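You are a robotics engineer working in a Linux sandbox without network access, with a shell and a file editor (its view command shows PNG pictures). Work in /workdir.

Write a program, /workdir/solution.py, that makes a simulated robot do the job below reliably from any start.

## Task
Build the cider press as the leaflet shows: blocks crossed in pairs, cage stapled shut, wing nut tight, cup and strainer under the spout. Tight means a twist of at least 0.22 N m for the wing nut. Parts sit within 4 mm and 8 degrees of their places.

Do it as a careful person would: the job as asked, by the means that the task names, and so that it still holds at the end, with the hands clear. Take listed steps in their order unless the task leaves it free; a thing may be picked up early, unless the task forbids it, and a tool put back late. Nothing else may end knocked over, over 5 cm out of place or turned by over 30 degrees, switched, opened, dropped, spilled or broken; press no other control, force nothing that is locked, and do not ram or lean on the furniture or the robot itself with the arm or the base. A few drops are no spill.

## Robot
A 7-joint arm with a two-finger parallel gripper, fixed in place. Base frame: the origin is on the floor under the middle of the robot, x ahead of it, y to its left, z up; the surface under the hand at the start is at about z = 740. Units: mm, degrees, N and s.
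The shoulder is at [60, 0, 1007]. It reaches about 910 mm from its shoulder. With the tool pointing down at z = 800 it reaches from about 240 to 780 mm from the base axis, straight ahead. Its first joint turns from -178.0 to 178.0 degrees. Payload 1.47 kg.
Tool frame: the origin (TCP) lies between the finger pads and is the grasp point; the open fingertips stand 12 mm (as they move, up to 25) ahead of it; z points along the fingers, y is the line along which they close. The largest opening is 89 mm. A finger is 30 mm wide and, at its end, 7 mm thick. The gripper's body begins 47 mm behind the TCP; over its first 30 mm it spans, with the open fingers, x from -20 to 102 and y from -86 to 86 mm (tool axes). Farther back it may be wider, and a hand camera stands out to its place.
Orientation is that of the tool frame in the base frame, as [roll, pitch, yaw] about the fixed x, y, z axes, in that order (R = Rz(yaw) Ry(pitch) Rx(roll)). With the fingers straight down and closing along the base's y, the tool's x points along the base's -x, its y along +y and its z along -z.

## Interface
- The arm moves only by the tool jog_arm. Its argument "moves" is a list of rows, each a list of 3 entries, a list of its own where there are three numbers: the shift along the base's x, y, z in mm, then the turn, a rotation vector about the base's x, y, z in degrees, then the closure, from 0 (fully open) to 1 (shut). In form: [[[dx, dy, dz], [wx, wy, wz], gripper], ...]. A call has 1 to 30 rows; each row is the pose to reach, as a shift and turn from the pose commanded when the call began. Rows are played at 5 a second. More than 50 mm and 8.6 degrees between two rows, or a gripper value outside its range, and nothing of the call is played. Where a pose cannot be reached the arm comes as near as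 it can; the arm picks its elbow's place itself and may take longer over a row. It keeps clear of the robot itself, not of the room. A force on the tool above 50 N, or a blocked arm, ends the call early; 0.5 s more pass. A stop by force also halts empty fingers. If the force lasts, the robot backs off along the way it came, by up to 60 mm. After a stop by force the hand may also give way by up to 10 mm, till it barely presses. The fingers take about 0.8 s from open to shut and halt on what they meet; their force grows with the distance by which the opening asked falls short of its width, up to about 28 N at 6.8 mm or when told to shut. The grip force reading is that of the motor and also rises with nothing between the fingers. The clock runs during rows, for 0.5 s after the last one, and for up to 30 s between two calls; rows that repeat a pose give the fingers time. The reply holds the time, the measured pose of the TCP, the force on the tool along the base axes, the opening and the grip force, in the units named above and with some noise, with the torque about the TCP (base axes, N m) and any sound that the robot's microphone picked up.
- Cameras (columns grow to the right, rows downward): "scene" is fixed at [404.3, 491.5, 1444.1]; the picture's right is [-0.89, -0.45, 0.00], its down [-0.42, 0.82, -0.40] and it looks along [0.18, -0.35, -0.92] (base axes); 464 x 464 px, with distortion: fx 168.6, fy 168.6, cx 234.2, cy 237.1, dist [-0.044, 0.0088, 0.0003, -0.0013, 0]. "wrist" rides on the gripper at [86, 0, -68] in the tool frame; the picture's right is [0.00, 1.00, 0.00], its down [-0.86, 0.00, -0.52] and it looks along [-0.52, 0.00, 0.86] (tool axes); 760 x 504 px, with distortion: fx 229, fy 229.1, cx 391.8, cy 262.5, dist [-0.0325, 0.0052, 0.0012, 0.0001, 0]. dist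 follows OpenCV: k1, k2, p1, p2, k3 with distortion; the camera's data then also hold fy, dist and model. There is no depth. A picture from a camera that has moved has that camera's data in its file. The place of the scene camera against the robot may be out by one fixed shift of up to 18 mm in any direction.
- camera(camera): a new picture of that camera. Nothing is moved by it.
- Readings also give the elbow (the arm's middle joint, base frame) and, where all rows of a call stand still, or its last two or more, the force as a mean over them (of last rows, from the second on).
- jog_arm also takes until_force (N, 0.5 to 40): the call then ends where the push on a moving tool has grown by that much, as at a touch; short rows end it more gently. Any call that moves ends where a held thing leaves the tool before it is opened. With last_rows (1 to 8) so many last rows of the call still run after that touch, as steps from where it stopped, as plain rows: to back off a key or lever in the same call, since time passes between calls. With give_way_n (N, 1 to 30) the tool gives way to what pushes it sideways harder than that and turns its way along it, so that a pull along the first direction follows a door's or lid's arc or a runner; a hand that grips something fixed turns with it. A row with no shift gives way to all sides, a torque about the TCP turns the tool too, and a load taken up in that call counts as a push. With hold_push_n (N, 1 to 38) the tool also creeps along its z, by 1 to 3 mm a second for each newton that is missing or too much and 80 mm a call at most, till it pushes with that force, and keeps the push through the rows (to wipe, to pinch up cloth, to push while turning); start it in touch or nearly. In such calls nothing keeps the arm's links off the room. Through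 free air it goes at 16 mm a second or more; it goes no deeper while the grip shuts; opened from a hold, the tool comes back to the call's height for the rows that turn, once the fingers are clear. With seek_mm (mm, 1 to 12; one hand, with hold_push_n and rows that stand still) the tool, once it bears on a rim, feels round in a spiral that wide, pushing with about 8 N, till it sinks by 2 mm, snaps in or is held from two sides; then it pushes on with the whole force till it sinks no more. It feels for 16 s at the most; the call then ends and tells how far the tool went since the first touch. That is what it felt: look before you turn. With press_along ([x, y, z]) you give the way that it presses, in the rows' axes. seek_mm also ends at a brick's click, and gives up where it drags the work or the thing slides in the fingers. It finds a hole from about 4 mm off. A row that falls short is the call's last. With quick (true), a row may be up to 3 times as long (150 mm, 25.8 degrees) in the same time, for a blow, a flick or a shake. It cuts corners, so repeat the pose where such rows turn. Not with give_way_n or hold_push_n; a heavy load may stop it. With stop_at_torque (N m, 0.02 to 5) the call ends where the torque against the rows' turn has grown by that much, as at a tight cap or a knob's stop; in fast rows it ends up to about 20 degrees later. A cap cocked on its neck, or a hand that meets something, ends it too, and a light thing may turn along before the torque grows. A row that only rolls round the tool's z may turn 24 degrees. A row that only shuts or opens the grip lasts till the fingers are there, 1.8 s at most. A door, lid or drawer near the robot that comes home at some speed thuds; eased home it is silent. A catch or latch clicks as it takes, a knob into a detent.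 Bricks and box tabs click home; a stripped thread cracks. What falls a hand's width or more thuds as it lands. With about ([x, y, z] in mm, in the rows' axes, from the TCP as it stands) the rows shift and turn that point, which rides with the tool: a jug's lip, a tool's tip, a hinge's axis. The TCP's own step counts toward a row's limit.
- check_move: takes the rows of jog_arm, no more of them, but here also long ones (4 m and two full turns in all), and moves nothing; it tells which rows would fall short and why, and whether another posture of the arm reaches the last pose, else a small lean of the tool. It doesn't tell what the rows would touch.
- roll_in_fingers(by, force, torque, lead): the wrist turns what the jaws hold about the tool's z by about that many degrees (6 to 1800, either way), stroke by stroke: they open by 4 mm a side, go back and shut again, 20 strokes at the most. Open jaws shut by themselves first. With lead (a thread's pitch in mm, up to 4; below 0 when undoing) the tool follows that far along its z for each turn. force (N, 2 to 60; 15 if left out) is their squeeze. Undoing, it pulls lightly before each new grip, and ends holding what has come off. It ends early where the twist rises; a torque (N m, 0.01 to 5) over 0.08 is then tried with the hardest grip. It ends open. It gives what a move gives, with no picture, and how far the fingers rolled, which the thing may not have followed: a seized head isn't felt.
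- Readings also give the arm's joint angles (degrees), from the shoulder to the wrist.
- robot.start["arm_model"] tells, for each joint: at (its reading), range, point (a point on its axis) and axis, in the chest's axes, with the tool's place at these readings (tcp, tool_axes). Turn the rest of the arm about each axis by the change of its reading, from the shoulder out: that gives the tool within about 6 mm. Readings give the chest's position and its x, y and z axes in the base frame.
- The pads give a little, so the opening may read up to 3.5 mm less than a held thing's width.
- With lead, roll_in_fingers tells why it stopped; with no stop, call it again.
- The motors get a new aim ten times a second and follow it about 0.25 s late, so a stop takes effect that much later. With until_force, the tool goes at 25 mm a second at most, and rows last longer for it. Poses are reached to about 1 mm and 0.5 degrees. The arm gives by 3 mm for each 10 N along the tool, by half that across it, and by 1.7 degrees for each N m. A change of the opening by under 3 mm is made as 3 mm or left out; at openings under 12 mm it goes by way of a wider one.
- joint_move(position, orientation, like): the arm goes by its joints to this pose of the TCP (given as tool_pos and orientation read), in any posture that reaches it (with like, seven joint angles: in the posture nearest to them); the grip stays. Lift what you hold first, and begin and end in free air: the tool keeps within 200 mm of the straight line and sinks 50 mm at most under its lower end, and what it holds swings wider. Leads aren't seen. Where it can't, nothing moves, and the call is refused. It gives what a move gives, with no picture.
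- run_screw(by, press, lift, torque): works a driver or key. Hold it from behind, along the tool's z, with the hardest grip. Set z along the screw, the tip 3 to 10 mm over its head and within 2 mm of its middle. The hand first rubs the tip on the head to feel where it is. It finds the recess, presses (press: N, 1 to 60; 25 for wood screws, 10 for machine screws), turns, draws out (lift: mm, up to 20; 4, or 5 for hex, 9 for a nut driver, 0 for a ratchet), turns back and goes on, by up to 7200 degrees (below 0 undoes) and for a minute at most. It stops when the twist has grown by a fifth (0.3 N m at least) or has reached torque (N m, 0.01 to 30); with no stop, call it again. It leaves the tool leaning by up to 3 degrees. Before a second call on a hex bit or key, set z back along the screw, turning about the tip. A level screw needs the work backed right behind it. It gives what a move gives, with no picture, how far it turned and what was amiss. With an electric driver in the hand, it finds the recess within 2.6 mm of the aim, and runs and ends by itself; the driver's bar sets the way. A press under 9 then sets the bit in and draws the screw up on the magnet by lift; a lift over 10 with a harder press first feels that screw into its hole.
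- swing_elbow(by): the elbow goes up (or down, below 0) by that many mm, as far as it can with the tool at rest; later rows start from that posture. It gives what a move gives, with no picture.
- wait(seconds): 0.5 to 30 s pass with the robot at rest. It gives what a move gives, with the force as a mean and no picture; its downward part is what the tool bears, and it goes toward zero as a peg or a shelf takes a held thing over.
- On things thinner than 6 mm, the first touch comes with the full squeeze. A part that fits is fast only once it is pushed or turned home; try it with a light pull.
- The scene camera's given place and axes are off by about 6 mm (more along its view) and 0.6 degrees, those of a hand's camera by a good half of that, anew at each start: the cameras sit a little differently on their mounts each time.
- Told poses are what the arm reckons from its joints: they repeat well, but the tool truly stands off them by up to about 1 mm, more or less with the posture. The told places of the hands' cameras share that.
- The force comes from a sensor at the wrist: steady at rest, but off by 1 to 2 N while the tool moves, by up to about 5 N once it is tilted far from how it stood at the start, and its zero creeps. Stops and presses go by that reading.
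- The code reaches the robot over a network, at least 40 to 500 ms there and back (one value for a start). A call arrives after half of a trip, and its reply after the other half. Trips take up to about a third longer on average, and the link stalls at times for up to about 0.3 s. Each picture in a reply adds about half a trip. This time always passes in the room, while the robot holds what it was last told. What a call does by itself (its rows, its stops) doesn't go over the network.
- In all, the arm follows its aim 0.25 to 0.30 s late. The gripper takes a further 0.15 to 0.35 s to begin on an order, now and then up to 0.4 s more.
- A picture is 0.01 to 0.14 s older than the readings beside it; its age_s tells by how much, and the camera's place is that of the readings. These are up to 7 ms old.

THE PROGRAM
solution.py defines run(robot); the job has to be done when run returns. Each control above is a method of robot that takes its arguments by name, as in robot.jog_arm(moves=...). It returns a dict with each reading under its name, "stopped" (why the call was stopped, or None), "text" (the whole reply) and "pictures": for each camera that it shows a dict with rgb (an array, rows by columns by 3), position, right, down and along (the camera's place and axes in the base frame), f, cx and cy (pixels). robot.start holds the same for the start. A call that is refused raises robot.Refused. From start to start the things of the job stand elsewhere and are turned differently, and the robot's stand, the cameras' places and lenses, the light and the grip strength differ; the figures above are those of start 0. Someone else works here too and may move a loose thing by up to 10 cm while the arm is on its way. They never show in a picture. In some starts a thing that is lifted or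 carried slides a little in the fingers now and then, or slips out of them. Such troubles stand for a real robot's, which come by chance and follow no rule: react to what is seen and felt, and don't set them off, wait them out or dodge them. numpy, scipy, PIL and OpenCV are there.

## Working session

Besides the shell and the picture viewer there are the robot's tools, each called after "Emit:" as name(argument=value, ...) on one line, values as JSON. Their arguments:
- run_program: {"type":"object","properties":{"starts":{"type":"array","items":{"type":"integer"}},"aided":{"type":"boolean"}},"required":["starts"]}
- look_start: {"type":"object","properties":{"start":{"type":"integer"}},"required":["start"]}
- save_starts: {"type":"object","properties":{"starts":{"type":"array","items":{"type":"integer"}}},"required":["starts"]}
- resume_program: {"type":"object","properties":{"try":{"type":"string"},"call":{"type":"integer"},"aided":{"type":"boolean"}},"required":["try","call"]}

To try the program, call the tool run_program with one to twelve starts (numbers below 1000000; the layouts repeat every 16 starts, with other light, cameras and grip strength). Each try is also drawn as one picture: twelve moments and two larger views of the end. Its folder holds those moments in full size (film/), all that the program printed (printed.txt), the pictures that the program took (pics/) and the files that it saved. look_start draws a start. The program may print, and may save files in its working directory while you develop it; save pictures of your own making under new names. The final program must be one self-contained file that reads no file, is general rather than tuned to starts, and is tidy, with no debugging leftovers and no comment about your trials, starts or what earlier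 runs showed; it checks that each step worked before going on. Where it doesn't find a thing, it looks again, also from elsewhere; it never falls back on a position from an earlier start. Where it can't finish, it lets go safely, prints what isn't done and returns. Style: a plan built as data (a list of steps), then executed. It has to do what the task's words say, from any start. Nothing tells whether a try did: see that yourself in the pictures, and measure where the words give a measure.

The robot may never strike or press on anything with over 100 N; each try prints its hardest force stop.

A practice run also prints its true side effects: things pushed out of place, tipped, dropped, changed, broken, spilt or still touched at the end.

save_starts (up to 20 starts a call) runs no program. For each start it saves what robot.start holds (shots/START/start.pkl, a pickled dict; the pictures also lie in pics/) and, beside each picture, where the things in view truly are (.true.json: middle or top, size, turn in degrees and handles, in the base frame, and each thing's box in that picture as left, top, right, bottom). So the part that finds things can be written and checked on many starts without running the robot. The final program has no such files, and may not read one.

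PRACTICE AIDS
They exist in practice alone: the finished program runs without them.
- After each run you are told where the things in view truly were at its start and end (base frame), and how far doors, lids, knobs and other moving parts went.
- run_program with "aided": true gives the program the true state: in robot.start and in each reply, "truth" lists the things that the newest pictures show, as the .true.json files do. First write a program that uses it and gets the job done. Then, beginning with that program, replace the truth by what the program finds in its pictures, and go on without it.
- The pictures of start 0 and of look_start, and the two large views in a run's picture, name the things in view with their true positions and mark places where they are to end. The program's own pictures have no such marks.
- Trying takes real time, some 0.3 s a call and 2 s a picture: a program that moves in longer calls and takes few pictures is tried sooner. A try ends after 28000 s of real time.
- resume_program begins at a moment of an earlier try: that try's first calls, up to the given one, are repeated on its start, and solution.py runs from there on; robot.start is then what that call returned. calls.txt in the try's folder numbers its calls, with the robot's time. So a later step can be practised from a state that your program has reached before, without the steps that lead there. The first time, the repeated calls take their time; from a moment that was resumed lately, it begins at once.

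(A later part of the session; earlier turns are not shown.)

```bash
cd /workdir; cat src/40_arm.py
```

```text
# ------------------------------------------------------------------- the arm

class Setback(Exception):
    """A try went wrong in a way that another try may mend."""


class Slip(Setback):
    """What the fingers held has left them."""


def pose_of(reading):
    pose = shift(*reading["tool_pos"])
    pose[:3, :3] = Rotation.from_euler("xyz", reading["orientation"], degrees=True).as_matrix()
    return pose


class Joints:
    """The arm's kinematics, for many postures at a time."""

    def __init__(self, start):
        model = start["arm_model"]
        chest = shift(*start["chest position"])
        chest[:3, :3] = Rotation.from_matrix(np.array(start["chest axes"], float).T).as_matrix()
        self.at, self.limits = np.array(model["at"], float), np.array(model["range"], float)
        self.points, self.axes = apply(chest, model["point"]), unit(np.array(model["axis"]) @ chest[:3, :3].T)
        self.tool = shift(*model["tcp"])
        self.tool[:3, :3] = Rotation.from_matrix(np.array(model["tool_axes"], float).T).as_matrix()
        self.tool = chest @ self.tool
        self.shoulder = self.points[0]

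    def forward(self, angles):
        """The tool's poses, and a point on and the direction of each joint's axis."""
        chain = np.tile(np.eye(4), (len(angles), 1, 1))
        points, axes = np.zeros((2, len(angles), 7, 3))
        for joint, (point, axis) in enumerate(zip(self.points, self.axes)):
            points[:, joint] = chain[:, :3, :3] @ point + chain[:, :3, 3]
            axes[:, joint] = chain[:, :3, :3] @ axis
            link = np.tile(np.eye(4), (len(angles), 1, 1))
            link[:, :3, :3] = Rotation.from_rotvec(np.outer(angles[:, joint] - self.at[joint], axis),
                                                   degrees=True).as_matrix()
            link[:, :3, 3] = point - link[:, :3, :3] @ point
            chain = chain @ link
        return chain @ self.tool, points, axes

    def solve(self, poses, near=None):
        """Postures for these poses, with the elbow up or near given ones, and which of them reach."""
        poses = np.asarray(poses)
        out = poses[:, :3, 3] - self.shoulder
        heading = np.degrees(np.arctan2(out[:, 1], out[:, 0]))
        angles = np.tile([0.0, 15, 0, 100, 0, 65, 0], (len(poses), 1))
        angles[:, 0] = heading
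        angles[:, 6] = wrap(heading - np.degrees(np.arctan2(-poses[:, 0, 1], poses[:, 1, 1])) - 180)
        if near is not None:
            angles = np.array(near, float)
        low, high = self.limits[:, 0] + 4, self.limits[:, 1] - 4
        low[3], low[6], high[6] = 34.0, -400.0, 400.0
        freedom = np.array([1, 1, 0.04, 1, 1, 1, 1])
        for _ in range(30):
            tools, points, axes = self.forward(angles)
            spin = Rotation.from_matrix(poses[:, :3, :3] @ tools[:, :3, :3].transpose(0, 2, 1)).as_rotvec()
            miss = np.c_[poses[:, :3, 3] - tools[:, :3, 3], 300 * spin]
            if np.abs(miss).max() < 0.05:
                break
            rates = np.concatenate([np.cross(axes, tools[:, None, :3, 3] - points), 300 * axes], 2) * freedom[:, None]
            pull = np.linalg.solve(rates.transpose(0, 2, 1) @ rates + 30 * np.eye(6), miss[..., None])
            step = np.degrees((rates @ pull)[..., 0]) * freedom
            angles = np.clip(angles + step * np.minimum(1, 25 / (np.abs(step).max(1, keepdims=True) + 1e-9)), low, high)
        if near is None:
            angles[:, 6] = wrap(angles[:, 6])
        return angles, (np.abs(miss).max(1) < 0.6) & (np.abs(angles[:, 6]) < self.limits[6, 1] - 10)

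    @staticmethod
    def strain(angles):
        """How awkward postures are: stretched, folded, the elbow far back, the wrist far round or nearly straight."""
        def beyond(value, limit, scale):
            return (np.maximum(value - limit, 0) / scale) ** 2
        return (beyond(-angles[:, 3], -50, 10) + beyond(angles[:, 3], 160, 8) + beyond(np.abs(angles[:, 6]), 110, 40)
                + beyond(np.abs(angles[:, 4]), 35, 30) + beyond(np.abs(angles[:, 2]), 3, 10)
                + beyond(-angles[:, 1], 34, 3) * (angles[:, 0] < -12))

    def links(self, angles, swaying=False):
        """Points along forearm and wrist; the links lie within 55 mm of them.

        In a long run of rows the elbow sways, and the straighter the wrist, the farther it then goes round the tool.
        """
        _, points, axes = self.forward(angles)
        elbow, wrist, flange, tool = points[:, 3], points[:, 5], points[:, 6], axes[:, 6]
        behind, stray = wrist - 200 * axes[:, 4], np.interp(np.abs(angles[:, 5:6]), (20, 35, 60), (155, 50, 20))
        forearm = [*np.linspace(elbow, behind, 3), *np.linspace(behind, wrist, 5)[1:],
                   *(point + side * axes[:, 3] for point in np.linspace(elbow, behind, 4) for side in (-45, 45))]
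        spine = [flange - 50 * tool, flange - 110 * tool]
        for share in np.linspace(-1, 1, 7) if swaying else (0,):
            sway = Rotation.from_rotvec(share * 35 * unit(wrist - self.shoulder), degrees=True)
            spin = Rotation.from_rotvec(share * stray * tool, degrees=True)
            middle, aside = flange + spin.apply(wrist - flange), 30 * spin.apply(axes[:, 5])
            spine += [wrist + sway.apply(point - wrist) for point in forearm]
            spine += [middle + aside, middle - aside, middle + (behind - wrist) / 3]
        return np.stack(spine, 1)


class Arm:
    """Moves the robot and takes the hand camera's pictures. Its poses are those that agree with the camera's data."""

    def __init__(self, robot):
        self.robot, self.reading, self.joints = robot, robot.start, Joints(robot.start)
        self.closure, self.aim = 0.0, pose_of(robot.start)
        self.mount = self.told_mount = inverse(self.aim) @ told_camera(robot.start["pictures"]["wrist"])
        self.offset = np.zeros(3)       # from the tool's place as it is read to that by the last picture's data
        self.sightings = []             # the tool's axes and that offset, picture by picture
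        self.least_gap = -np.inf        # while the fingers hold something they stay wider than this

    @property
    def pose(self):
        return shift(*self.offset) @ pose_of(self.reading)

    @property
    def gap(self):
        return self.reading["finger_gap"]

    @property
    def angles(self):
        return np.array(self.reading["joint angles"], float)

    @property
    def twist(self):
        """The torque against a clockwise turn of the tool, seen from above."""
        return self.reading["torque"][2]

    def view_of(self, picture):
        tool = told_camera(picture) @ inverse(self.told_mount)
        self.offset = tool[:3, 3] - self.reading["tool_pos"]
        self.sightings.append((tool[:3, :3], self.offset))
        return View(picture, tool, self.mount, self.gap)

    def look(self):
        return self.view_of(self.robot.camera(camera="wrist")["pictures"]["wrist"])

    def centre_tool(self, views):
        """Counts the part of the offset that turns with the tool as a part of the camera's place on it."""
        rows = np.vstack([np.c_[axes, np.eye(3)] for axes, _ in self.sightings] + [0.5 * np.eye(6)[2]])
        error = np.linalg.lstsq(rows, np.append([offset for _, offset in self.sightings], 0), rcond=None)[0][:3]
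        self.mount, self.told_mount = shift(*error) @ self.mount, shift(*error) @ self.told_mount
        self.offset, self.sightings = self.offset - self.pose[:3, :3] @ error, []
        for view in views:
            view.tool, view.mount = view.tool @ shift(*-error), self.mount

    def rebase(self):
        """Reckons the next moves from where the tool is, not from where it was sent."""
        self.aim = self.pose

    def arrived(self, reading, goal):
        """Takes in the reply to a move, and tells whether the tool is at its goal."""
        self.reading = reading
        there = not reading["stopped"] and apart(goal, self.pose)[0] < 8
        self.aim = goal if there else self.pose
        if self.gap < self.least_gap:
            self.least_gap = -np.inf
            raise Slip("it slipped out of the fingers")
        return there

    def follow(self, poses, **guards):
        """Plays poses as rows. Tells whether all of them were played."""
        for first in range(0, len(poses), 30):
            batch = poses[first:first + 30]
            rows = [[*(part.tolist() for part in between(self.aim, pose)), self.closure] for pose in batch]
            if not self.arrived(self.robot.jog_arm(moves=rows, **guards), batch[-1]):
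                return False
        return True

    def line(self, *goals, step=35.0, settle=1, **guards):
        """Goes straight from goal to goal, in rows of that length, and stays at the last for some rows."""
        poses = [pose for leg in zip((self.aim, *goals), goals) for pose in steps_to(*leg, step, 7.0)]
        return self.follow(poses + poses[-1:] * settle, **guards)

    def roll(self, angle, step, rise=0.0, **guards):
        """Turns the upright tool about itself, in rows of that angle. Tells whether all of them were played."""
        count = int(np.ceil(abs(angle) / step))
        return self.follow([moved(self.aim, rise * share * UP, angle * share * UP)
                            for share in np.arange(1, count + 1) / count], **guards)

    def swing(self, pose, angles=None):
        """Goes to a pose by the joints. Tells whether it got there."""
        angles = self.joints.solve([pose])[0][0] if angles is None else angles
        orientation = Rotation.from_matrix(pose[:3, :3]).as_euler("xyz", degrees=True)
        try:
            reading = self.robot.joint_move(position=(pose[:3, 3] - self.offset).tolist(),
                                            orientation=orientation.tolist(), like=angles.tolist())
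        except self.robot.Refused:
            return False
        return self.arrived(reading, pose)

    def raise_elbow(self):
        """Brings the elbow back up if it has wandered to one side."""
        if abs(self.angles[2]) > 12:
            with suppress(self.robot.Refused):
                self.arrived(self.robot.swing_elbow(by=60), self.aim)

    def open(self, gap):
        self.least_gap, self.closure = -np.inf, float(np.clip((89.6 - gap) / 90.0, 0, 1))
        self.follow([self.aim] * 2)

    def shut(self, width):
        """Shuts the jaws, and tells whether they hold something of that width."""
        self.closure = 1.0
        self.follow([self.aim] * 3)
        holding = width - 5 < self.gap < width + 4
        self.least_gap = max(self.gap - 6, self.gap / 2) if holding else -np.inf
        return holding
```

```bash
cd /workdir; awk '/STEP staple 1/,/no way there/' runs/022_start63/log.txt | cut -c1-220 | tail -32; echo; awk '/^\[49[0-9]\]|^\[5[0-4][0-9]\]/' runs/022_start56/log.txt | cut -c1-200; ls runs/022_start56 | grep -E '^f(49|5[0-4])'
```

```text
[321]    locate staple [0.2 0.5 0.4] [ 0.1  0.  -0.6] sup 0.67
[322]    jog_arm {'until_force': 8} [ 663.2 -158.2  766.1] F [ 0.6 -0.1  0.1] gap 57.4 
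[324]   gap 36.1 of 35
[324]   route 25 [71, 144, 136, 70, 68, 68, 68, 68, 71]
[327]    swing_elbow {'by': 60} [558.3 288.6 809.5] F [ 0.4 -0.1 -0.1] gap 36.1 
[327]   skim True q [ 14.3  32.2  18.  101.7 -12.6  48.    8. ]
[328]    held staple [ 0.2 -0.4  0.2] [-0.1  0.1 -0.5] 
[329]    jog_arm {'until_force': 10} [558.2 288.7 809.3] F [ 0.5 -0.2 -0.6] gap 36.1 
[330]    held staple [ 0.2 -0.5  0.2] [-0.3  0.1 -0.4] 
[332]    jog_arm {'until_force': 8} [559.1 287.6 766.3] F [0.4 0.3 0. ] gap 36.1 
[332]   lowered, short by [-0.4  0.9 -0.3] [-0.1 -0.  -0.1] offset [ 1.3 -0.4  0.2]
[335]    locate staple [-0.5  0.5 -0. ] [ 0.  -0.  -0.6] sup 0.80
[336]   placed off [-0.1 -0.3 -0. ] [ 0.  -0.  -0.5]
[340]  take staple [560.2 289.3 739.6] -60 lean -55 -> 35 skew 0 w 35 cost 3.7 
[344]    jog_arm {'until_force': 10} [551.5 285.1 812.7] F [ 1.6  0.1 -0.2] gap 57.4 
[345]    locate staple [ 0.8 -2.1  0.1] [ 0. -0. -1.] sup 0.91
[346]    jog_arm {'until_force': 8} [552.8 283.3 766.8] F [ 1.1 -0.2 -0.6] gap 57.4 
[348]    jog_arm  [552.2 283.2 812.2] F [ 1.3  0.3 -0.8] gap 25.1 stopped in row 4: the held thing left the tool; the commanded pose is now the measured one
[348] SETBACK in grasp : it slipped out of the fingers
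[348]  LOSE staple [552.9 283.1 812.9] t=782
[356]   found staple [570.2 296.3 746.4] stance 0 up [-0.  0. 10.] 
[360]   found staple [570.2 296.  746.4] stance 0 up [-0.  0. 10.] 
[360]  take staple [558.9 289.9 740.4] -62 lean -50 -> 40 skew 0 w 35 cost 4.5 
[364]    jog_arm {'until_force': 10} [551.  286.2 814.3] F [ 1.5 -0.1 -0.6] gap 56.2 
[365]    locate staple [ 1.8 -2.5  0.1] [-0.   0.   0.7] sup 0.93
[366]    jog_arm {'until_force': 8} [553.  284.1 769.7] F [ 0.8 -0.1 -0.5] gap 56.2 
[368]   gap 36.1 of 35
[368]   route 48 [94, 154, 174, 247, 276, 333, 361, 336, 336, 336, 325, 261, 183, 141, 97, 94]
[370]    swing_elbow {'by': 60} [ 722.4  163.5 1043.3] F [ 1.5 -0.4 -1.2] gap 36.1 
[372]    swing_elbow {'by': 60} [ 758.2 -160.1 1072.4] F [ 1.  -0.8 -1.1] gap 36.1 
[373]   skim False q [-175.5  -42.9  130.4   95.1  -56.3  -40.2  175.7]
[376] REFUSED joint_move it found no way there; nothing moved

[491]    swing_elbow {'by': 60} [ 621.9 -290.7  836. ] F [ 0.1  0.1 -1. ] gap 36.0 
[493]    swing_elbow {'by': 60} [ 437.2  -93.5 1063.3] F [-0.4  0.2 -1. ] gap 36.0 
[495]    swing_elbow {'by': 60} [ 364.9  -60.1 1013.1] F [-0.1  0.4 -1.1] gap 36.0 
[495]   skim True q [-36.9 -24.8  22.9 129.7   5.9  84.8 -17.9]
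[496]    held staple [-0.2 -0.  -0.2] [ 0.7  0.1 -0.5] 
[497]    jog_arm {'until_force': 10} [364.5 -60.  997.1] F [-0.3  0.2 -1. ] gap 36.0 
[498]    held staple [-0.3 -0.3 -0.2] [ 0.5 -0.2 -0.3] 
[500]    jog_arm {'until_force': 8} [365.9 -60.1 961. ] F [ 0.5 -0.4  2.3] gap 36.0 
[500]   lowered, short by [-0.6  0.  -1.5] [ 0.1  0.1 -0.1] offset [-1.2  0.1  0.4]
[503]    locate staple [-0.7  0.4 -0.1] [0.  0.  0.8] sup 0.67
[503]    locate staple [1.  1.1 1.9] [ 0.7 -1.7  0.4] sup 0.83
[504]    jog_arm {'until_force': 8} [366.3 -58.9 963.3] F [-0.3  0.2 -0.4] gap 43.9 
[507]    held staple [ 0.6 -0.1  0.5] [-0.2 -0.3  0.3] 
[509]    jog_arm {'until_force': 8} [365.5 -58.7 988.5] F [ 0.   0.2 -0.6] gap 36.0 stopped in row 5: the force on the tool changed by as much as was asked; the commanded pose now lies on the row's li
[511]    held staple [ 0.3 -0.2  0.3] [-0.4 -1.1  0.5] 
[513]    jog_arm {'until_force': 8} [364.2 -59.8 988.4] F [-0.3  0.6 -0.1] gap 36.0 stopped in row 5: the force on the tool changed by as much as was asked; the commanded pose now lies on the row's li
[515]    held staple [ 0.2 -0.1  0.2] [-0.4 -0.6  0.3] 
[517]    jog_arm {'until_force': 8} [367.1 -58.8 963.9] F [-0.3  0.2 -0.1] gap 36.0 stopped in row 9: the force on the tool changed by as much as was asked; the commanded pose now lies on the row's li
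[517]   lowered, short by [-0.7 -0.4 -3.7] [-0.   0.3  0.2] offset [-1.5  0.2 -0. ]
[520]    locate staple [-1.6 -1.1  0.1] [ 0.  -0.   1.7] sup 0.55
[520]    locate staple [-0.5  0.9  0.5] [ 0.7 -1.1  0.6] sup 0.96
[521]    jog_arm {'until_force': 8} [366.6 -58.4 964.1] F [-0.4  0.2 -0.7] gap 43.9 
[524]    held staple [0.5 0.  0.4] [-0.2 -0.6  0.4] 
[526]    jog_arm {'until_force': 8} [363.4 -59.  988.7] F [-0.6  0.6 -0.8] gap 36.0 stopped in row 4: the force on the tool changed by as much as was asked; the commanded pose now lies on the row's li
[528]    held staple [ 0.2 -0.1  0.3] [ 0.2 -0.9  0.2] 
[530]    jog_arm {'until_force': 8} [363.8 -58.6 988.4] F [-0.4  0.3 -0.4] gap 36.0 stopped in row 5: the force on the tool changed by as much as was asked; the commanded pose now lies on the row's li
[532]    held staple [-0.  -0.2  0.1] [ 0.2 -0.3 -0.1] 
[534]    jog_arm {'until_force': 8} [365.8 -58.2 988.3] F [-0.3  0.6 -0.7] gap 36.0 stopped in row 4: the force on the tool changed by as much as was asked; the commanded pose now lies on the row's li
[536]    held staple [ 0.  -0.1  0.1] [ 0.2  0.8 -0. ] 
[538]    jog_arm {'until_force': 8} [362.4 -59.2 964. ] F [-0.8  0.2 -0.1] gap 36.0 stopped in row 9: the force on the tool changed by as much as was asked; the commanded pose now lies on the row's li
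[538]   lowered, short by [-0.3  0.7 -4.3] [ 0.4  0.2 -0. ] offset [-1.3 -0.1  0.3]
[541]    locate staple [ 2.3 -0.3 -0. ] [0.  0.  0.3] sup 0.46
[541]    locate staple [ 0.1 -1.  -0.1] [ 0.4  0.1 -0. ] sup 0.28
[542]   placed off [-1.5 -1.3 -0. ] [0.  0.  0.4]
[542] STEP pressure plate t=1040 real=1832
[544]  take pressure plate [ 327.8 -409.   739.6] -90 lean 0 -> 0 skew 0 w 31.4 cost 0.0 
[548]    jog_arm {'until_force': 10} [ 329.  -408.8  816.9] F [-0.1  0.3 -0.2] gap 53.0 
[549]    locate pressure plate [-0.1 -0.3  0.3] [-0.1  0.   0. ] sup 0.86
f496_held_staple.jpg
f498_held_staple.jpg
f503_staple.jpg
f507_held_staple.jpg
f511_held_staple.jpg
f515_held_staple.jpg
f520_staple.jpg
f524_held_staple.jpg
f528_held_staple.jpg
f532_held_staple.jpg
f536_held_staple.jpg
f541_staple.jpg
f549_pressure_plate.jpg
```

View /workdir/runs/022_start56/film.png

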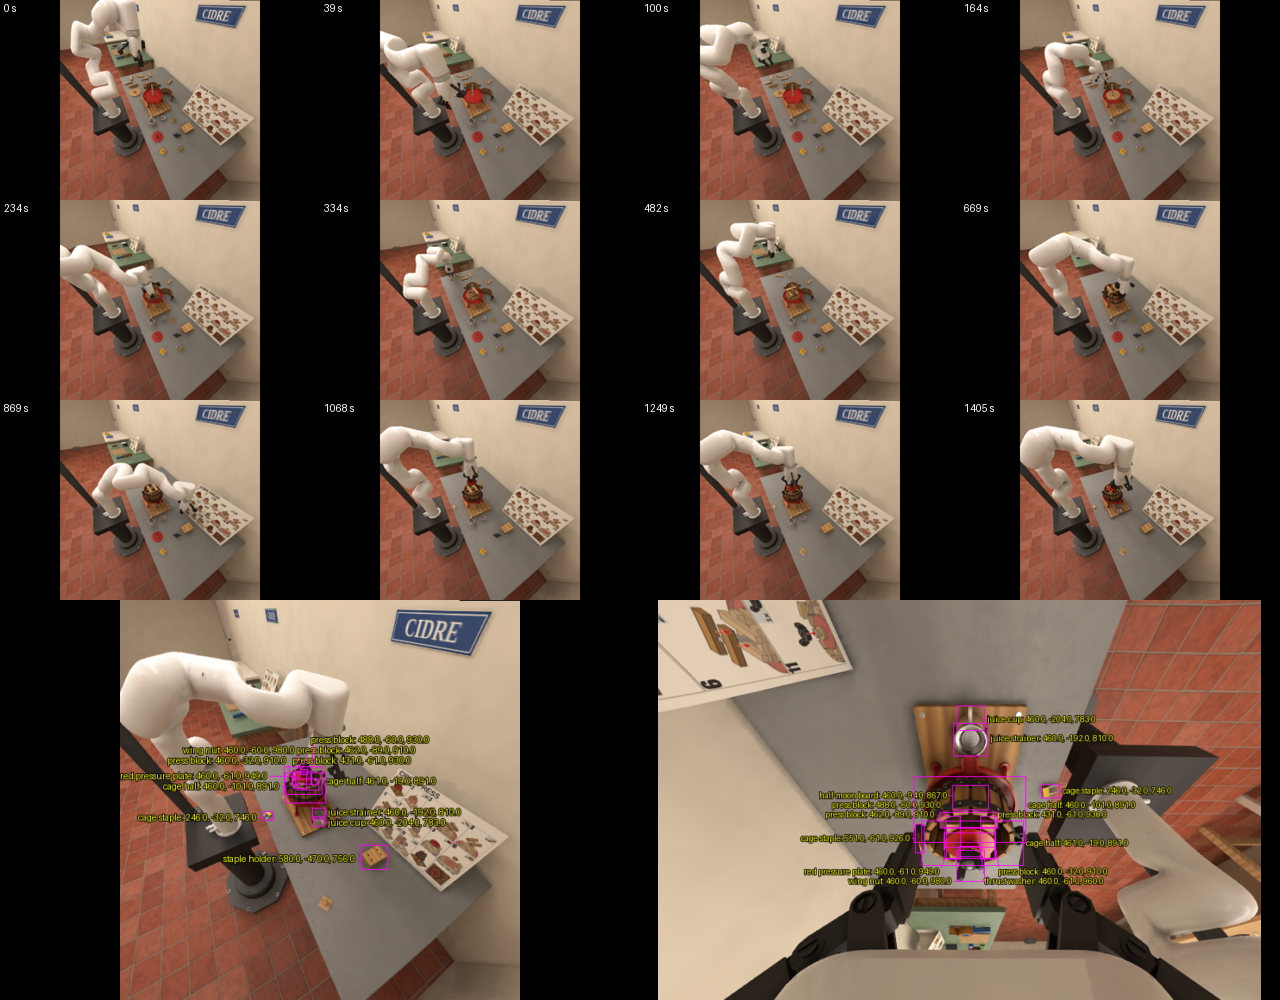

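```bash
cd /workdir; python - <<'EOF'
import cv2, numpy as np
ims=[]
for n in ('f498_held_staple','f503_staple','f520_staple','f536_held_staple','f541_staple'):
    im=cv2.imread(f'runs/022_start56/{n}.jpg'); 
    c=im[380:830,530:1040]; cv2.putText(c,n,(5,20),0,0.7,(0,255,255),2); ims.append(c)
ims.append(np.zeros_like(ims[0]))
cv2.imwrite('/tmp/a.png',np.vstack([np.hstack(ims[:3]),np.hstack(ims[3:])]))
EOF
cat dev/pics.py; grep -n -A30 'LEG\b' src/25_parts.py | head -150
```

```text
# usage: pics.py run n1 n2 ... : the wrist pictures of these calls
import sys; sys.path.insert(0,'/workdir/dev')
from util import *
S=load_src(); ims=[]
for a in sys.argv[1:]:
    if '_start' in a: run=a; continue
    im=np.ascontiguousarray(run_view(S,run,int(a)).rgb[...,::-1]); cv2.putText(im,run+' '+a,(4,16),0,0.5,(0,0,255),2); ims.append(im)
sheet(ims,2)
14:LEG = 25.0
15-BLOCK_SIDES = 22, 20                    # as the jaws read them: its width and its height
16-NUT_START, NUT_SEAT, PITCH = FLOOR + 129.5, FLOOR + 119.3, 2.0
17-LEDGES = (BOARD, *(FLOOR + z for z in (4, 20, 36, 56, 76, 96)))     # heights at which a fallen thing may lie on the press
18-STANDOFF = 45.0                         # the last look at a thing is from this far above the grip
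19-
20-
21-def press_shape():
22-    press = Shape().box(-110.3, 173.7, -107, 107, 0, BOARD).drum(98.8, 99, FLOOR, rims=False, sides=False)
23-    for radius, z in ((98.8, 114.3), (93.6, 114.3), (93.6, FLOOR), (98.8, 99)):
24-        press.circle(radius, z, first=10, last=350)
25-    for angle in range(15, 360, 15):
26-        press.box(93.6, 98.3, -12.6, 12.6, 99, 114.3, turn(z=angle), edges=False)
27-    for side in (1, -1):
28-        press.box(-2, 2, side * 71.3, side * 87.4, FLOOR, 116)
29-        press.box(98.8, 117.2, side * 11.3, side * 14.7, 99.5, 112.3)
30-        press.box(-13, 13, -3.5, 3.5, BOARD, BOARD + 8, shift(CUP_X - 11, side * 31.5) @ turn(z=side * 18), edges=False)
31-    press.box(93.6, 117.2, -11.3, 11.3, 99.5, FLOOR, edges=False)
32-    press.drum(6.7, FLOOR, SPINDLE_TOP - 5, rims=False).drum(4, SPINDLE_TOP - 5, SPINDLE_TOP, rims=False, sides=False)
33-    press.circle(4, SPINDLE_TOP).circle(27.1, BOARD, shift(CUP_X)).circle(23.8, BOARD, shift(CUP_X))
34-    for angle in (60, 180, 300):
35-        press.drum(6.5, BOARD, 99, turn(z=angle) @ shift(88.7), rims=False)
36-    return press
37-
38-
39-def cage_shape():
40-    cage = Shape()
41-    for stave in range(8):
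42-        cage.box(70.7, 78.3, -11.15, 11.15, 0, 94, turn(z=(stave - 3.5) * 22.12))
43-    for z0, z1 in ((14, 30), (70, 86)):
44-        cage.circle(80.5, z0, first=-84, last=84).circle(80.5, z1, first=-84, last=84)
--
75:        staple.drum(1.9, -19.5, 0, at, rims=False).drum(0.6, -LEG, -19.5, at, rims=False, sides=False)
76:        staple.rod(*apply(at, [(0, 0, -19.5), (0, 0, -LEG)]), 1.9, 0.5, spacing=1.3)
77:        staple.path([(-0.3, 0, -LEG), (0.3, 0, -LEG)], at, spacing=0.2)
78-    return staple
79-
80-
81-def cup_shape():
82-    cup = Shape().drum(27, 0, 54).circle(23.9, 54).circle(27, 43.9).circle(27, 49.5)
83-    cup.drum(3.5, 14, 41, shift(45.3), rims=False)
84-    for z in (12.9, 42.8):
85-        cup.drum(3.5, 27, 43, shift(z=z) @ turn(y=90), rims=False)
86-    return cup.path([(29, -3.4, 44), (47, -3.4, 44), (48.8, 0, 44), (47, 3.4, 44), (29, 3.4, 44)], spacing=1.5)
87-
88-
89-def strainer_shape():
90-    strainer = Shape().circle(29, 17).circle(26.9, 17).circle(29, 7).circle(19.9, 9).circle(15.9, 2)
91-    for angle in range(0, 360, 20):
92-        strainer.box(26.9, 28.6, -5, 5, 7, 17, turn(z=angle), edges=False)
93-        strainer.box(19.9, 28, -4.4, 4.4, 7, 9, turn(z=angle), edges=False)
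94-    return strainer.drum(17, 0, 2, rims=False, sides=False)
95-
96-
97-def rest_shape():
98-    rest = Shape().box(-44.8, 44.8, -29.8, 29.8, 0, REST_TOP)
99-    for x in (-24, 24):
100-        for y in (-LUG_X, LUG_X):
101-            rest.circle(3.5, REST_TOP, shift(x, y))
102-    return rest
103-
104-
105-def leaflet_shape():
106-    """The sheet leans back along its x axis; its foot lies along y."""
107-    leaflet = Shape().prism([(0, 0), (0, 4), (151, 265), (190, 0)], -210, 210, turn(x=90), edges=False)
```

View /tmp/a.png

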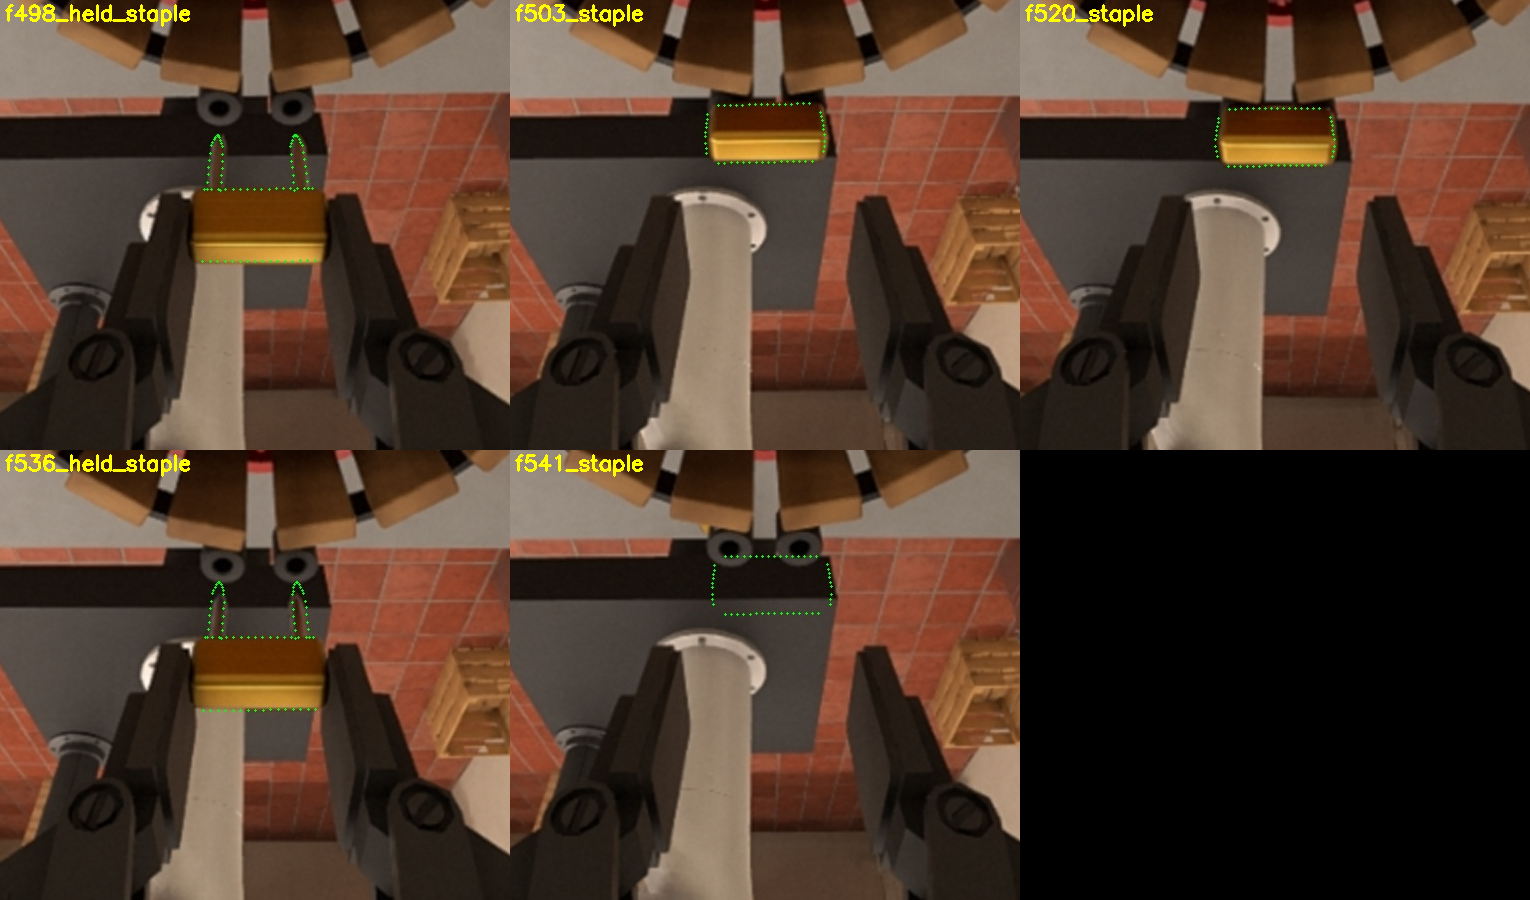

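```bash
cd /workdir; cat src/30_vision.py; sed -n 1,20p src/25_parts.py; sed -n 39,80p src/25_parts.py
```

```text
# -------------------------------------------------------------------- vision

SUM = np.ones((1, 3), np.float32)


def told_camera(picture):
    """The pose of a picture's camera as the robot tells it."""
    pose = shift(*picture["position"])
    axes = np.array([picture["right"], picture["down"], picture["along"]], float)
    pose[:3, :3] = Rotation.from_matrix(axes.T).as_matrix()
    return pose


def edge_field(image):
    """How clear the edges at each pixel are (0 to 1), with twice their normal's angle as the phase."""
    dx, dy = (cv2.Sobel(image, -1, *order, scale=0.125) for order in ((1, 0), (0, 1)))
    square = cv2.transform(dx * dx - dy * dy, SUM) + 2j * cv2.transform(dx * dy, SUM)
    return square / (np.abs(square) + (0.012 * (cv2.transform(image, SUM) + 120)) ** 2)


class View:
    """A picture of the hand's camera, with the tool's pose, the camera's place on it and the jaws' opening."""

    def __init__(self, picture, tool, mount, gap):
        self.rgb = np.ascontiguousarray(picture["rgb"])
        self.smooth = cv2.GaussianBlur(self.rgb.astype(np.float32), (0, 0), 0.6)
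        self.tool, self.mount, self.gap = tool, mount, gap
        self.focus = np.array([picture["f"], picture.get("fy", picture["f"])], float)
        self.centre = np.array([picture["cx"], picture["cy"]], float) - 0.5
        self.warp = np.array(picture.get("dist", np.zeros(5)), float)

    @property
    def camera(self):
        return self.tool @ self.mount

    @property
    def eye(self):
        return self.camera[:3, 3]

    @cached_property
    def dulled(self):
        """The same view with all that is as yellow as brass painted flat, so that its gleams give no edges."""
        view, (_, green, blue) = copy(self), np.split(self.smooth, 3, axis=2)
        brass = np.clip(((green - blue) / (green + blue + 25) - 0.1) / 0.3, 0, 1)
        view.smooth = self.smooth * (1 - brass) ** 2 + brass * np.float32([255, 255, 0])
        vars(view).pop("blurred_edges", None)
        return view

    def remount(self, mount):
        self.mount = mount
        vars(self).pop("dulled", None)

    def suited(self, shape):
        return self.dulled if shape.gleams else self

    @cached_property
    def blurred_edges(self):
        edges = edge_field(self.smooth)
        return cv2.GaussianBlur(np.dstack([edges.real, edges.imag]).astype(np.float32), (0, 0), 2.0)

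    def project(self, points):
        """Pixels of points; those behind or far beside the camera land outside the picture."""
        local = apply(inverse(self.camera), points)
        depth = np.maximum(local[..., 2], 1e-3)
        x, y = np.clip(local[..., 0] / depth, -3, 3), np.clip(local[..., 1] / depth, -3, 3)
        k1, k2, p1, p2, k3 = self.warp
        r2 = x * x + y * y
        gain = 1 + r2 * (k1 + r2 * (k2 + r2 * k3))
        bent = [x * gain + 2 * p1 * x * y + p2 * (r2 + 2 * x * x), y * gain + p1 * (r2 + 2 * y * y) + 2 * p2 * x * y]
        return np.stack(bent, -1) * self.focus + self.centre

    def bearings(self, pixels):
        """Unit rays through pixels, in the camera's axes."""
        bent = ((np.asarray(pixels, float) - self.centre) / self.focus).reshape(-1, 1, 2)
        flat = cv2.undistortPoints(bent, np.eye(3), self.warp).reshape(-1, 2)
        return unit(at_height(flat, 1.0))

    def sample(self, pixels, image=None):
        pixels = pixels.astype(np.float32)
        return cv2.remap(self.smooth if image is None else image, pixels[..., 0], pixels[..., 1], cv2.INTER_LINEAR,
                         borderMode=cv2.BORDER_REPLICATE)

    def in_frame(self, pixels, margin=4):
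        return ((pixels >= margin) & (pixels < np.array(self.rgb.shape[1::-1]) - margin)).all(-1)

    def shows(self, points, things=()):
        """Which points lie in the picture, hidden neither by the hand nor by these (shape, pose) things."""
        free = self.in_frame(self.project(points))
        for shape, pose, grow in [(hand_shape(self.gap), self.tool, 1.2)] + [(*thing, -0.35) for thing in things]:
            if free.any():
                back = inverse(pose)
                free[free] = ~shape.hides(apply(back, self.eye), apply(back, points[free]), grow)
        return free

    def tint(self, points):
        """Redness, yellowness and lightness at these points, against the grey of the table round about."""
        around = at_height(np.vstack([arc(radius) for radius in range(40, 241, 40)]) + points[:, :2].mean(0), TABLE)
        spots, table = (np.log(self.sample(self.project(where)[None])[0] + 5) for where in (points, around))
        table = table[np.argsort(np.ptp(table, axis=1) + ~self.shows(around))[:len(table) // 3]]
        red, green, blue = np.median(spots, 0) - np.median(table, 0)
        return np.array([red - green, green - blue, green])

    def across(self, points, ways):
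        """Pixels of edge points, and unit steps in the picture across their edges."""
        pixels = self.project(points)
        along = unit(self.project(points + 0.1 * ways) - pixels)
        return pixels, along[..., ::-1] * (-1, 1)

    def steepness(self, pixels, normals, reach):
        """Offsets across each edge, the colour's slope at them, and the brightness round about."""
        offsets = np.arange(-reach - 1.0, reach + 1.01, 0.5)
        line = pixels[:, None] + offsets[:, None] * normals[:, None]
        along = np.c_[normals[:, 1], -normals[:, 0]][:, None]
        colours = (self.sample(line - along) + self.sample(line) + self.sample(line + along)) / 3
        slope = np.linalg.norm(colours[:, 2:] - colours[:, :-2], axis=2)
        return offsets[1:-1], slope, colours.mean((1, 2))[:, None] + 40.0

    def nearest_edges(self, pixels, normals, reach):
        """For each point: how far across lies the likeliest edge of the picture, and how clear that is (0 to 1)."""
        offsets, slope, light = self.steepness(pixels, normals, reach)
        before, here, after = slope[:, :-2], slope[:, 1:-1], slope[:, 2:]
        clear = np.where((here >= before) & (here > after), np.clip((here - 2.5) / light / 0.1, 0, 1), 0.0)
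        merit = clear * (here / light) ** 0.25 * np.exp(-(offsets[1:-1] / (0.6 * reach + 0.4)) ** 2)
        best = np.arange(len(pixels)), merit.argmax(1)
        fine = 0.25 * (before - after)[best] / np.minimum((before + after - 2 * here)[best], -1e-6)
        return offsets[1:-1][best[1]] + np.clip(fine, -0.25, 0.25), clear[best]


def visible_edges(shape, pose, view, others):
    """The edge points of a shape that a view shows, and their directions, in the shape's axes."""
    points, ways = shape.edges(apply(inverse(pose), view.eye))
    placed = apply(pose, points)
    end_on = np.abs((unit(placed - view.eye) * (ways @ pose[:3, :3].T)).sum(1)) > 0.97
    keep = view.shows(placed, [(shape, pose), *others]) & ~end_on
    return points[keep], ways[keep]


def misfit(view, pose, edges, reach):
    """For placed edge points: the pixels that each moves per mm, that it is off, and how clear its edge is."""
    points, ways = apply(pose, edges[0]), edges[1] @ pose[:3, :3].T
    pixels, normals = view.across(points, ways)
    rates = np.stack([((view.project(points + 0.1 * axis) - pixels) * normals).sum(1) / 0.1 for axis in np.eye(3)], 1)
    return (points, rates, *view.nearest_edges(pixels, normals, reach))


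def leverage(points, rates, frame):
    """The pixels that points move per mm along, and per degree about, the axes of a frame."""
    return np.c_[rates @ frame[:3, :3], np.radians(np.cross(points - frame[:3, 3], rates)) @ frame[:3, :3]]


def borne_out(misses, clear):
    return np.minimum(2 * clear, 1) * (np.abs(misses) < 0.9)


def best_step(equations, strayed, leeway, reach):
    """The step that best explains the misses, with outliers played down, and the share of edges borne out."""
    rows, misses, clear = (np.concatenate(part) for part in zip(*equations))
    stiffness, step = 1.0 / np.maximum(leeway, 1e-3) ** 2, np.zeros(len(leeway))
    for _ in range(4):
        trust = 0.5 * clear / (1 + ((misses - rows @ step) / (0.3 * reach)) ** 2)
        step = np.linalg.solve(rows.T * trust @ rows + np.diag(stiffness), rows.T * trust @ misses - stiffness * strayed)
    return step, borne_out(misses, clear).mean()


def fit(shape, guess, views, leeway, others=(), reaches=(6, 4, 3, 2, 2, 1.5, 1.5), frame=None):
    """Fits a shape's edges to pictures. Gives the pose and the share of its edges that the pictures bear out.

    leeway: how far the guess may be off along (mm) and about (degrees) the axes of a frame, or the base's at its middle.
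    """
    frame = shift(*apply(guess, shape.middle)) if frame is None else frame
    pose, strayed, views = guess, np.zeros(6), [view.suited(shape) for view in views]
    for count, reach in enumerate(reaches):
        if count % 3 == 0:
            seen = [visible_edges(shape, pose, view, others) for view in views]
        misfits = [misfit(view, pose, edges, reach) for view, edges in zip(views, seen) if len(edges[0]) >= 8]
        if not misfits:
            return guess, 0.0
        equations = [(leverage(points, rates, frame), misses, clear) for points, rates, misses, clear in misfits]
        step, support = best_step(equations, strayed, np.array(leeway, float), reach)
        strayed += step
        pose = frame @ shift(*strayed[:3]) @ turn(*strayed[3:]) @ inverse(frame) @ guess
    return pose, support


def weakest_support(shape, pose, view, others, axes):
    """The share of edges borne out among those that hold a shape against the shift, along some axes, for which it is least."""
    edges = visible_edges(shape, pose, view, others)
    if len(edges[0]) < 8:
        return 0.0
    _, rates, misses, clear = misfit(view.suited(shape), pose, edges, 1.5)
    rates = rates @ axes
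    return linalg.eigvalsh(rates.T * borne_out(misses, clear) @ rates, rates.T @ rates + 1e-6 * np.eye(axes.shape[1]))[0]


def likeliest(shape, guess, view, moves, others, doubts=0.0):
    """The few unlike moves (poses that act on the guess) after which a shape's edges meet most edges of a picture."""
    points, ways = (part[::len(part) // 120 + 1] for part in visible_edges(shape, guess, view, others))
    if len(points) < 8:
        return []
    turns = (moves @ guess)[:, :3, :3].transpose(0, 2, 1)
    placed = points @ turns + (moves @ guess)[:, None, :3, 3]
    pixels, normals = view.across(placed, ways @ turns)
    edges = view.sample(pixels, view.suited(shape).blurred_edges) @ [1, -1j]
    chosen = []
    for index in np.argsort(doubts - (edges * (normals @ [1, 1j]) ** 2).real.mean(1))[:100]:
        if all(np.linalg.norm(placed[index] - placed[other], axis=1).max() > 6 for other in chosen):
            chosen.append(index)
    return moves[chosen[:4]]


def locate(shape, guess, view, leeway, others, period, lead=0.08):
    """Fits a shape to a close view near a guess, or farther off if that leads by so much. Gives its pose and support."""
    def fit_from(start):
        pose, support = fit(shape, start, [view], leeway, others)
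        return pose, (support + 2 * weakest_support(shape, pose, view, others, np.eye(3, 2))) / 3

    near = fit_from(guess)
    if near[1] > 0.8 - lead:
        return near
    span, spins = np.arange(-21, 22, 3), np.outer(range(-48, 49, 6) if period else [0], UP)
    moves = moves_about(apply(guess, shape.middle), product(span, span, [0]), spins)
    far = [fit_from(move @ guess) for move in likeliest(shape, guess, view, moves, others)]
    return max([found for found in far if found[1] > near[1] + lead], key=lambda found: found[1], default=near)


def locate_held(shape, guess, point, view, others):
    """Fits a shape that the pads hold at a point. Gives its pose, and whether it has slid from the guess.

    One view tells little along its line of sight, so the guess holds unless a slide clearly changes the picture.
    """
    closing = view.tool[:3, 1]
    across = unit(np.cross(closing, apply(guess, point) - view.eye))
    axes = np.eye(4)
    axes[:3, :3] = np.c_[across, closing, np.cross(across, closing)]

    def fit_from(start, depth):
        pose, support = fit(shape, start, [view], (2, 0.7, depth, 1.5, 3 * depth, 1.5), others, (4, 3, 2, 1.5, 1.5),
                            shift(*apply(start, point)) @ axes)
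        return pose, (support + 3 * weakest_support(shape, pose, view, others, across[:, None])) / 4

    def shows_slide(pose):
        return np.abs((apply(pose, shape.corners) - apply(near, shape.corners)) @ across).max() > 2.5

    near, support = fit_from(guess, 0.5)
    if support > 0.5 or len(visible_edges(shape, guess, view, others)[0]) < 25:
        return near, False
    down = unit(closing * closing[2] - UP)
    slides, spins = np.array(list(product(np.arange(-6, 21, 2), (-3, 0, 3)))), np.arange(-40, 41, 4)
    moves = moves_about(apply(guess, point), slides @ [down, np.cross(down, closing)], np.outer(spins, closing))
    doubts = (((slides / (100, 20)) ** 2).sum(1)[:, None] + (spins / 100) ** 2).ravel()
    far = [fit_from(move @ guess, 1.0) for move in likeliest(shape, guess, view, moves, others, doubts)]
    far = [(pose, merit) for pose, merit in far if merit > max(support + 0.2, 0.55) and shows_slide(pose)]
    return (max(far, key=lambda found: found[1])[0], True) if far else (near, False)


def moves_about(point, shifts, spins):
    """All pairs of a shift and a turn about a point, as poses."""
    turns = np.array([shift(*point) @ turn(*spin) @ shift(*-point) for spin in spins])
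    return (np.array([shift(*by) for by in shifts])[:, None] @ turns).reshape(-1, 4, 4)


def calibrate(things, views, screens):
    """Refits things on the table together with the camera's place on the hand. Gives the share of edges borne out."""
    leeway = np.array([4, 4, 8, 1, 1, 1] + [20, 20, 0.2, 5] * len(things))
    strayed = np.zeros(len(leeway))
    for count, reach in enumerate((10, 8, 6, 5, 4, 4, 3, 3, 2, 2, 2, 1.5, 1.5, 1.5)):
        if count % 3 == 0:
            seen = [(number, thing, view, visible_edges(*thing.body, view, screens(thing)))
                    for number, thing in enumerate(things) for view in views
                    if np.linalg.norm(view.eye - thing.middle) < 650]
        equations = []
        for number, thing, view, edges in seen:
            if len(edges[0]) >= 8:
                points, rates, misses, clear = misfit(view.suited(thing.kind.shape), thing.pose, edges, reach)
                rows = np.zeros((len(points), len(things), 4))
                rows[:, number] = leverage(points, rates, shift(*thing.pose[:3, 3]))[:, [0, 1, 2, 5]]
                equations.append((np.c_[-leverage(points, rates, view.camera), rows.reshape(len(points), -1)], misses, clear))
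        step, support = best_step(equations, strayed, leeway, reach)
        strayed += step
        for view in views:
            view.remount(view.mount @ shift(*step[:3]) @ turn(*step[3:6]))
        for thing, (*by, angle) in zip(things, step[6:].reshape(-1, 4)):
            thing.pose = moved(thing.pose, by, angle * UP)
    return support


class Chart:
    """A patch of the table on which the edges of several pictures are laid together, height by height."""
    CELL, COARSE = 2.0, 8

    def __init__(self, frame, half_sizes, views, others):
        self.frame, self.views, self.others, self.layers = frame, views, others, {}
        self.counts = [fft.next_fast_len(int(half / self.CELL / self.COARSE * 2) + 1) for half in half_sizes]
        self.size = tuple(self.COARSE * count for count in self.counts)
        cells = np.meshgrid(*((np.arange(count) + 0.5) * self.COARSE - 0.5 for count in self.counts))
        self.grid = self.place_of(np.stack(cells, -1).reshape(-1, 2))

    def place_of(self, cells):
        return apply(self.frame, at_height((cells - np.array(self.size) / 2) * self.CELL, 0))

    def spread(self, values):
        return cv2.resize(values.reshape(*self.counts[::-1], -1).astype(np.float32), self.size)

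    def layer(self, height):
        """The spectrum of the edges' doubled directions at a height above the table."""
        if height not in self.layers:
            points, total, weights = self.grid + height * UP, 0.0, 0.02
            for view in self.views:
                trust = view.shows(points, self.others) * (400 / np.linalg.norm(points - view.eye, axis=1)) ** 4
                if trust.any():
                    trust = self.spread(np.minimum(trust, 3))
                    total = total + trust * edge_field(view.sample(self.spread(view.project(points))))
                    weights = weights + trust
            self.layers[height] = fft.fft2(np.zeros(self.size[::-1], np.complex64) + total / weights)
        return self.layers[height]

    def matches(self, shape, period, lying, level_count):
        """The spots and headings, best first, at which the outline from above of a shape lying so meets most edges."""
        eye = shape.middle + 900 * lying[2, :3]
        points, ways = shape.edges(eye)
        keep = (np.abs(ways @ lying[2, :3]) < 0.3) & ~shape.hides(eye, points)
        points, ways = apply(lying, points[keep]), ways[keep] @ lying[:3, :3].T
        heights = np.round(points[:, 2] / 4) * 4
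        levels, members = np.unique(heights, return_counts=True)
        levels = levels[np.argsort(-members)[:level_count]]
        best, yaws = np.full(self.size[::-1], -1, np.float32), np.zeros(self.size[::-1], np.float32)
        for yaw in np.linspace(0, period, int(np.radians(period) * shape.radius / 5) + 1, endpoint=False):
            spectrum = 0
            for level in levels:
                cells = np.round(apply(turn(z=yaw), points[heights == level])[:, 1::-1] / self.CELL).astype(int)
                normals = 1j * (ways[heights == level] @ [1, 1j, 0]) * np.exp(1j * np.radians(yaw))
                pattern = np.zeros(self.size[::-1], np.complex64)
                np.add.at(pattern, tuple((cells % self.size[::-1]).T), normals ** 2)
                spectrum = spectrum + self.layer(level) * fft.fft2(pattern).conj()
            score = fft.ifft2(spectrum).real / np.isin(heights, levels).sum()
            yaws[score > best] = yaw
            best = np.maximum(best, score)
        rows, columns = np.nonzero((best == cv2.dilate(best, np.ones((13, 13)))) & (best > 0.33))
        for index in np.argsort(-best[rows, columns])[:150]:
            row, column = rows[index], columns[index]
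            place = self.place_of(np.array([[column, row]]))[0]
            yield shift(*place) @ turn(z=yaw_of(self.frame) + yaws[row, column]), best[row, column]


# ----------------------------------------------------------------- the things
# Each shape stands on z = 0 as it lies on the table. The press's x axis runs from the spindle to the spout.

TABLE = 740.0
TABLE_TOP = np.array([(-660, -230), (740, 470)])    # its corners, in the press's frame
BOARD, FLOOR, SPINDLE_TOP, CUP_X = 16.0, 103.3, 247.4, 131.8
LUG_X, LUG_Y, LUG_TOP = 12.0, 91.0, 86.0
LUGS = [(LUG_X, LUG_Y, LUG_TOP), (LUG_X, -LUG_Y, LUG_TOP)]
LUG_PLAY = 2.0      # degrees by which a staple may easily be turned in its holes
REST_TOP = 32.3
LYING = shift(0, 9, 6) @ turn(x=90)     # a staple on its side, from the frame in which its legs point down
LEG = 25.0
BLOCK_SIDES = 22, 20                    # as the jaws read them: its width and its height
NUT_START, NUT_SEAT, PITCH = FLOOR + 129.5, FLOOR + 119.3, 2.0
LEDGES = (BOARD, *(FLOOR + z for z in (4, 20, 36, 56, 76, 96)))     # heights at which a fallen thing may lie on the press
STANDOFF = 45.0                         # the last look at a thing is from this far above the grip


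def cage_shape():
    cage = Shape()
    for stave in range(8):
        cage.box(70.7, 78.3, -11.15, 11.15, 0, 94, turn(z=(stave - 3.5) * 22.12))
    for z0, z1 in ((14, 30), (70, 86)):
        cage.circle(80.5, z0, first=-84, last=84).circle(80.5, z1, first=-84, last=84)
        for angle in range(-77, 78, 14):
            cage.box(78.3, 80, -9.8, 9.8, z0, z1, turn(z=angle), edges=False)
    for side in (1, -1):
        at = shift(LUG_X, side * LUG_Y)
        cage.drum(7.3, 69, LUG_TOP, at).circle(3.3, LUG_TOP, at)
    return cage


def moon_shape():
    moon = Shape().box(24.2, 43.4, -42.6, 42.6, 12, 26).prism(arc(65.6, -76, 76, 13), 0, 12, edges=False)
    for side in (1, -1):
        moon.prism([(1, side * 15.5), (1, side * 65.6), (16, side * 63.6), (16, side * 8)], 0, 12, edges=False)
    for z in (0, 12):
        moon.circle(65.6, z, first=-89, last=89).circle(15.5, z, first=-86, last=86)
        moon.path([(1, 15.5, z), (1, 65.6, z)]).path([(1, -15.5, z), (1, -65.6, z)])
    return moon


def nut_shape():
    nut = Shape().drum(14.8, 0, 20).circle(7.6, 20)
    wing = [(13, 2), (21.5, 6.3), (29.7, 20.5), (29.1, 32), (26.8, 35.3), (18.2, 34.1), (13, 20)]
    for angle in (0, 180):
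        nut.prism(wing, -3.9, 3.9, turn(z=angle) @ turn(x=90))
    return nut


def staple_shape():
    staple = Shape(gleams=True).rounded_box((17.5, 5.6, 8.4), 2.5, LYING @ shift(z=9))
    for side in (1, -1):
        at = LYING @ shift(side * LUG_X)
        staple.drum(1.9, -19.5, 0, at, rims=False).drum(0.6, -LEG, -19.5, at, rims=False, sides=False)
        staple.rod(*apply(at, [(0, 0, -19.5), (0, 0, -LEG)]), 1.9, 0.5, spacing=1.3)
        staple.path([(-0.3, 0, -LEG), (0.3, 0, -LEG)], at, spacing=0.2)
    return staple
```

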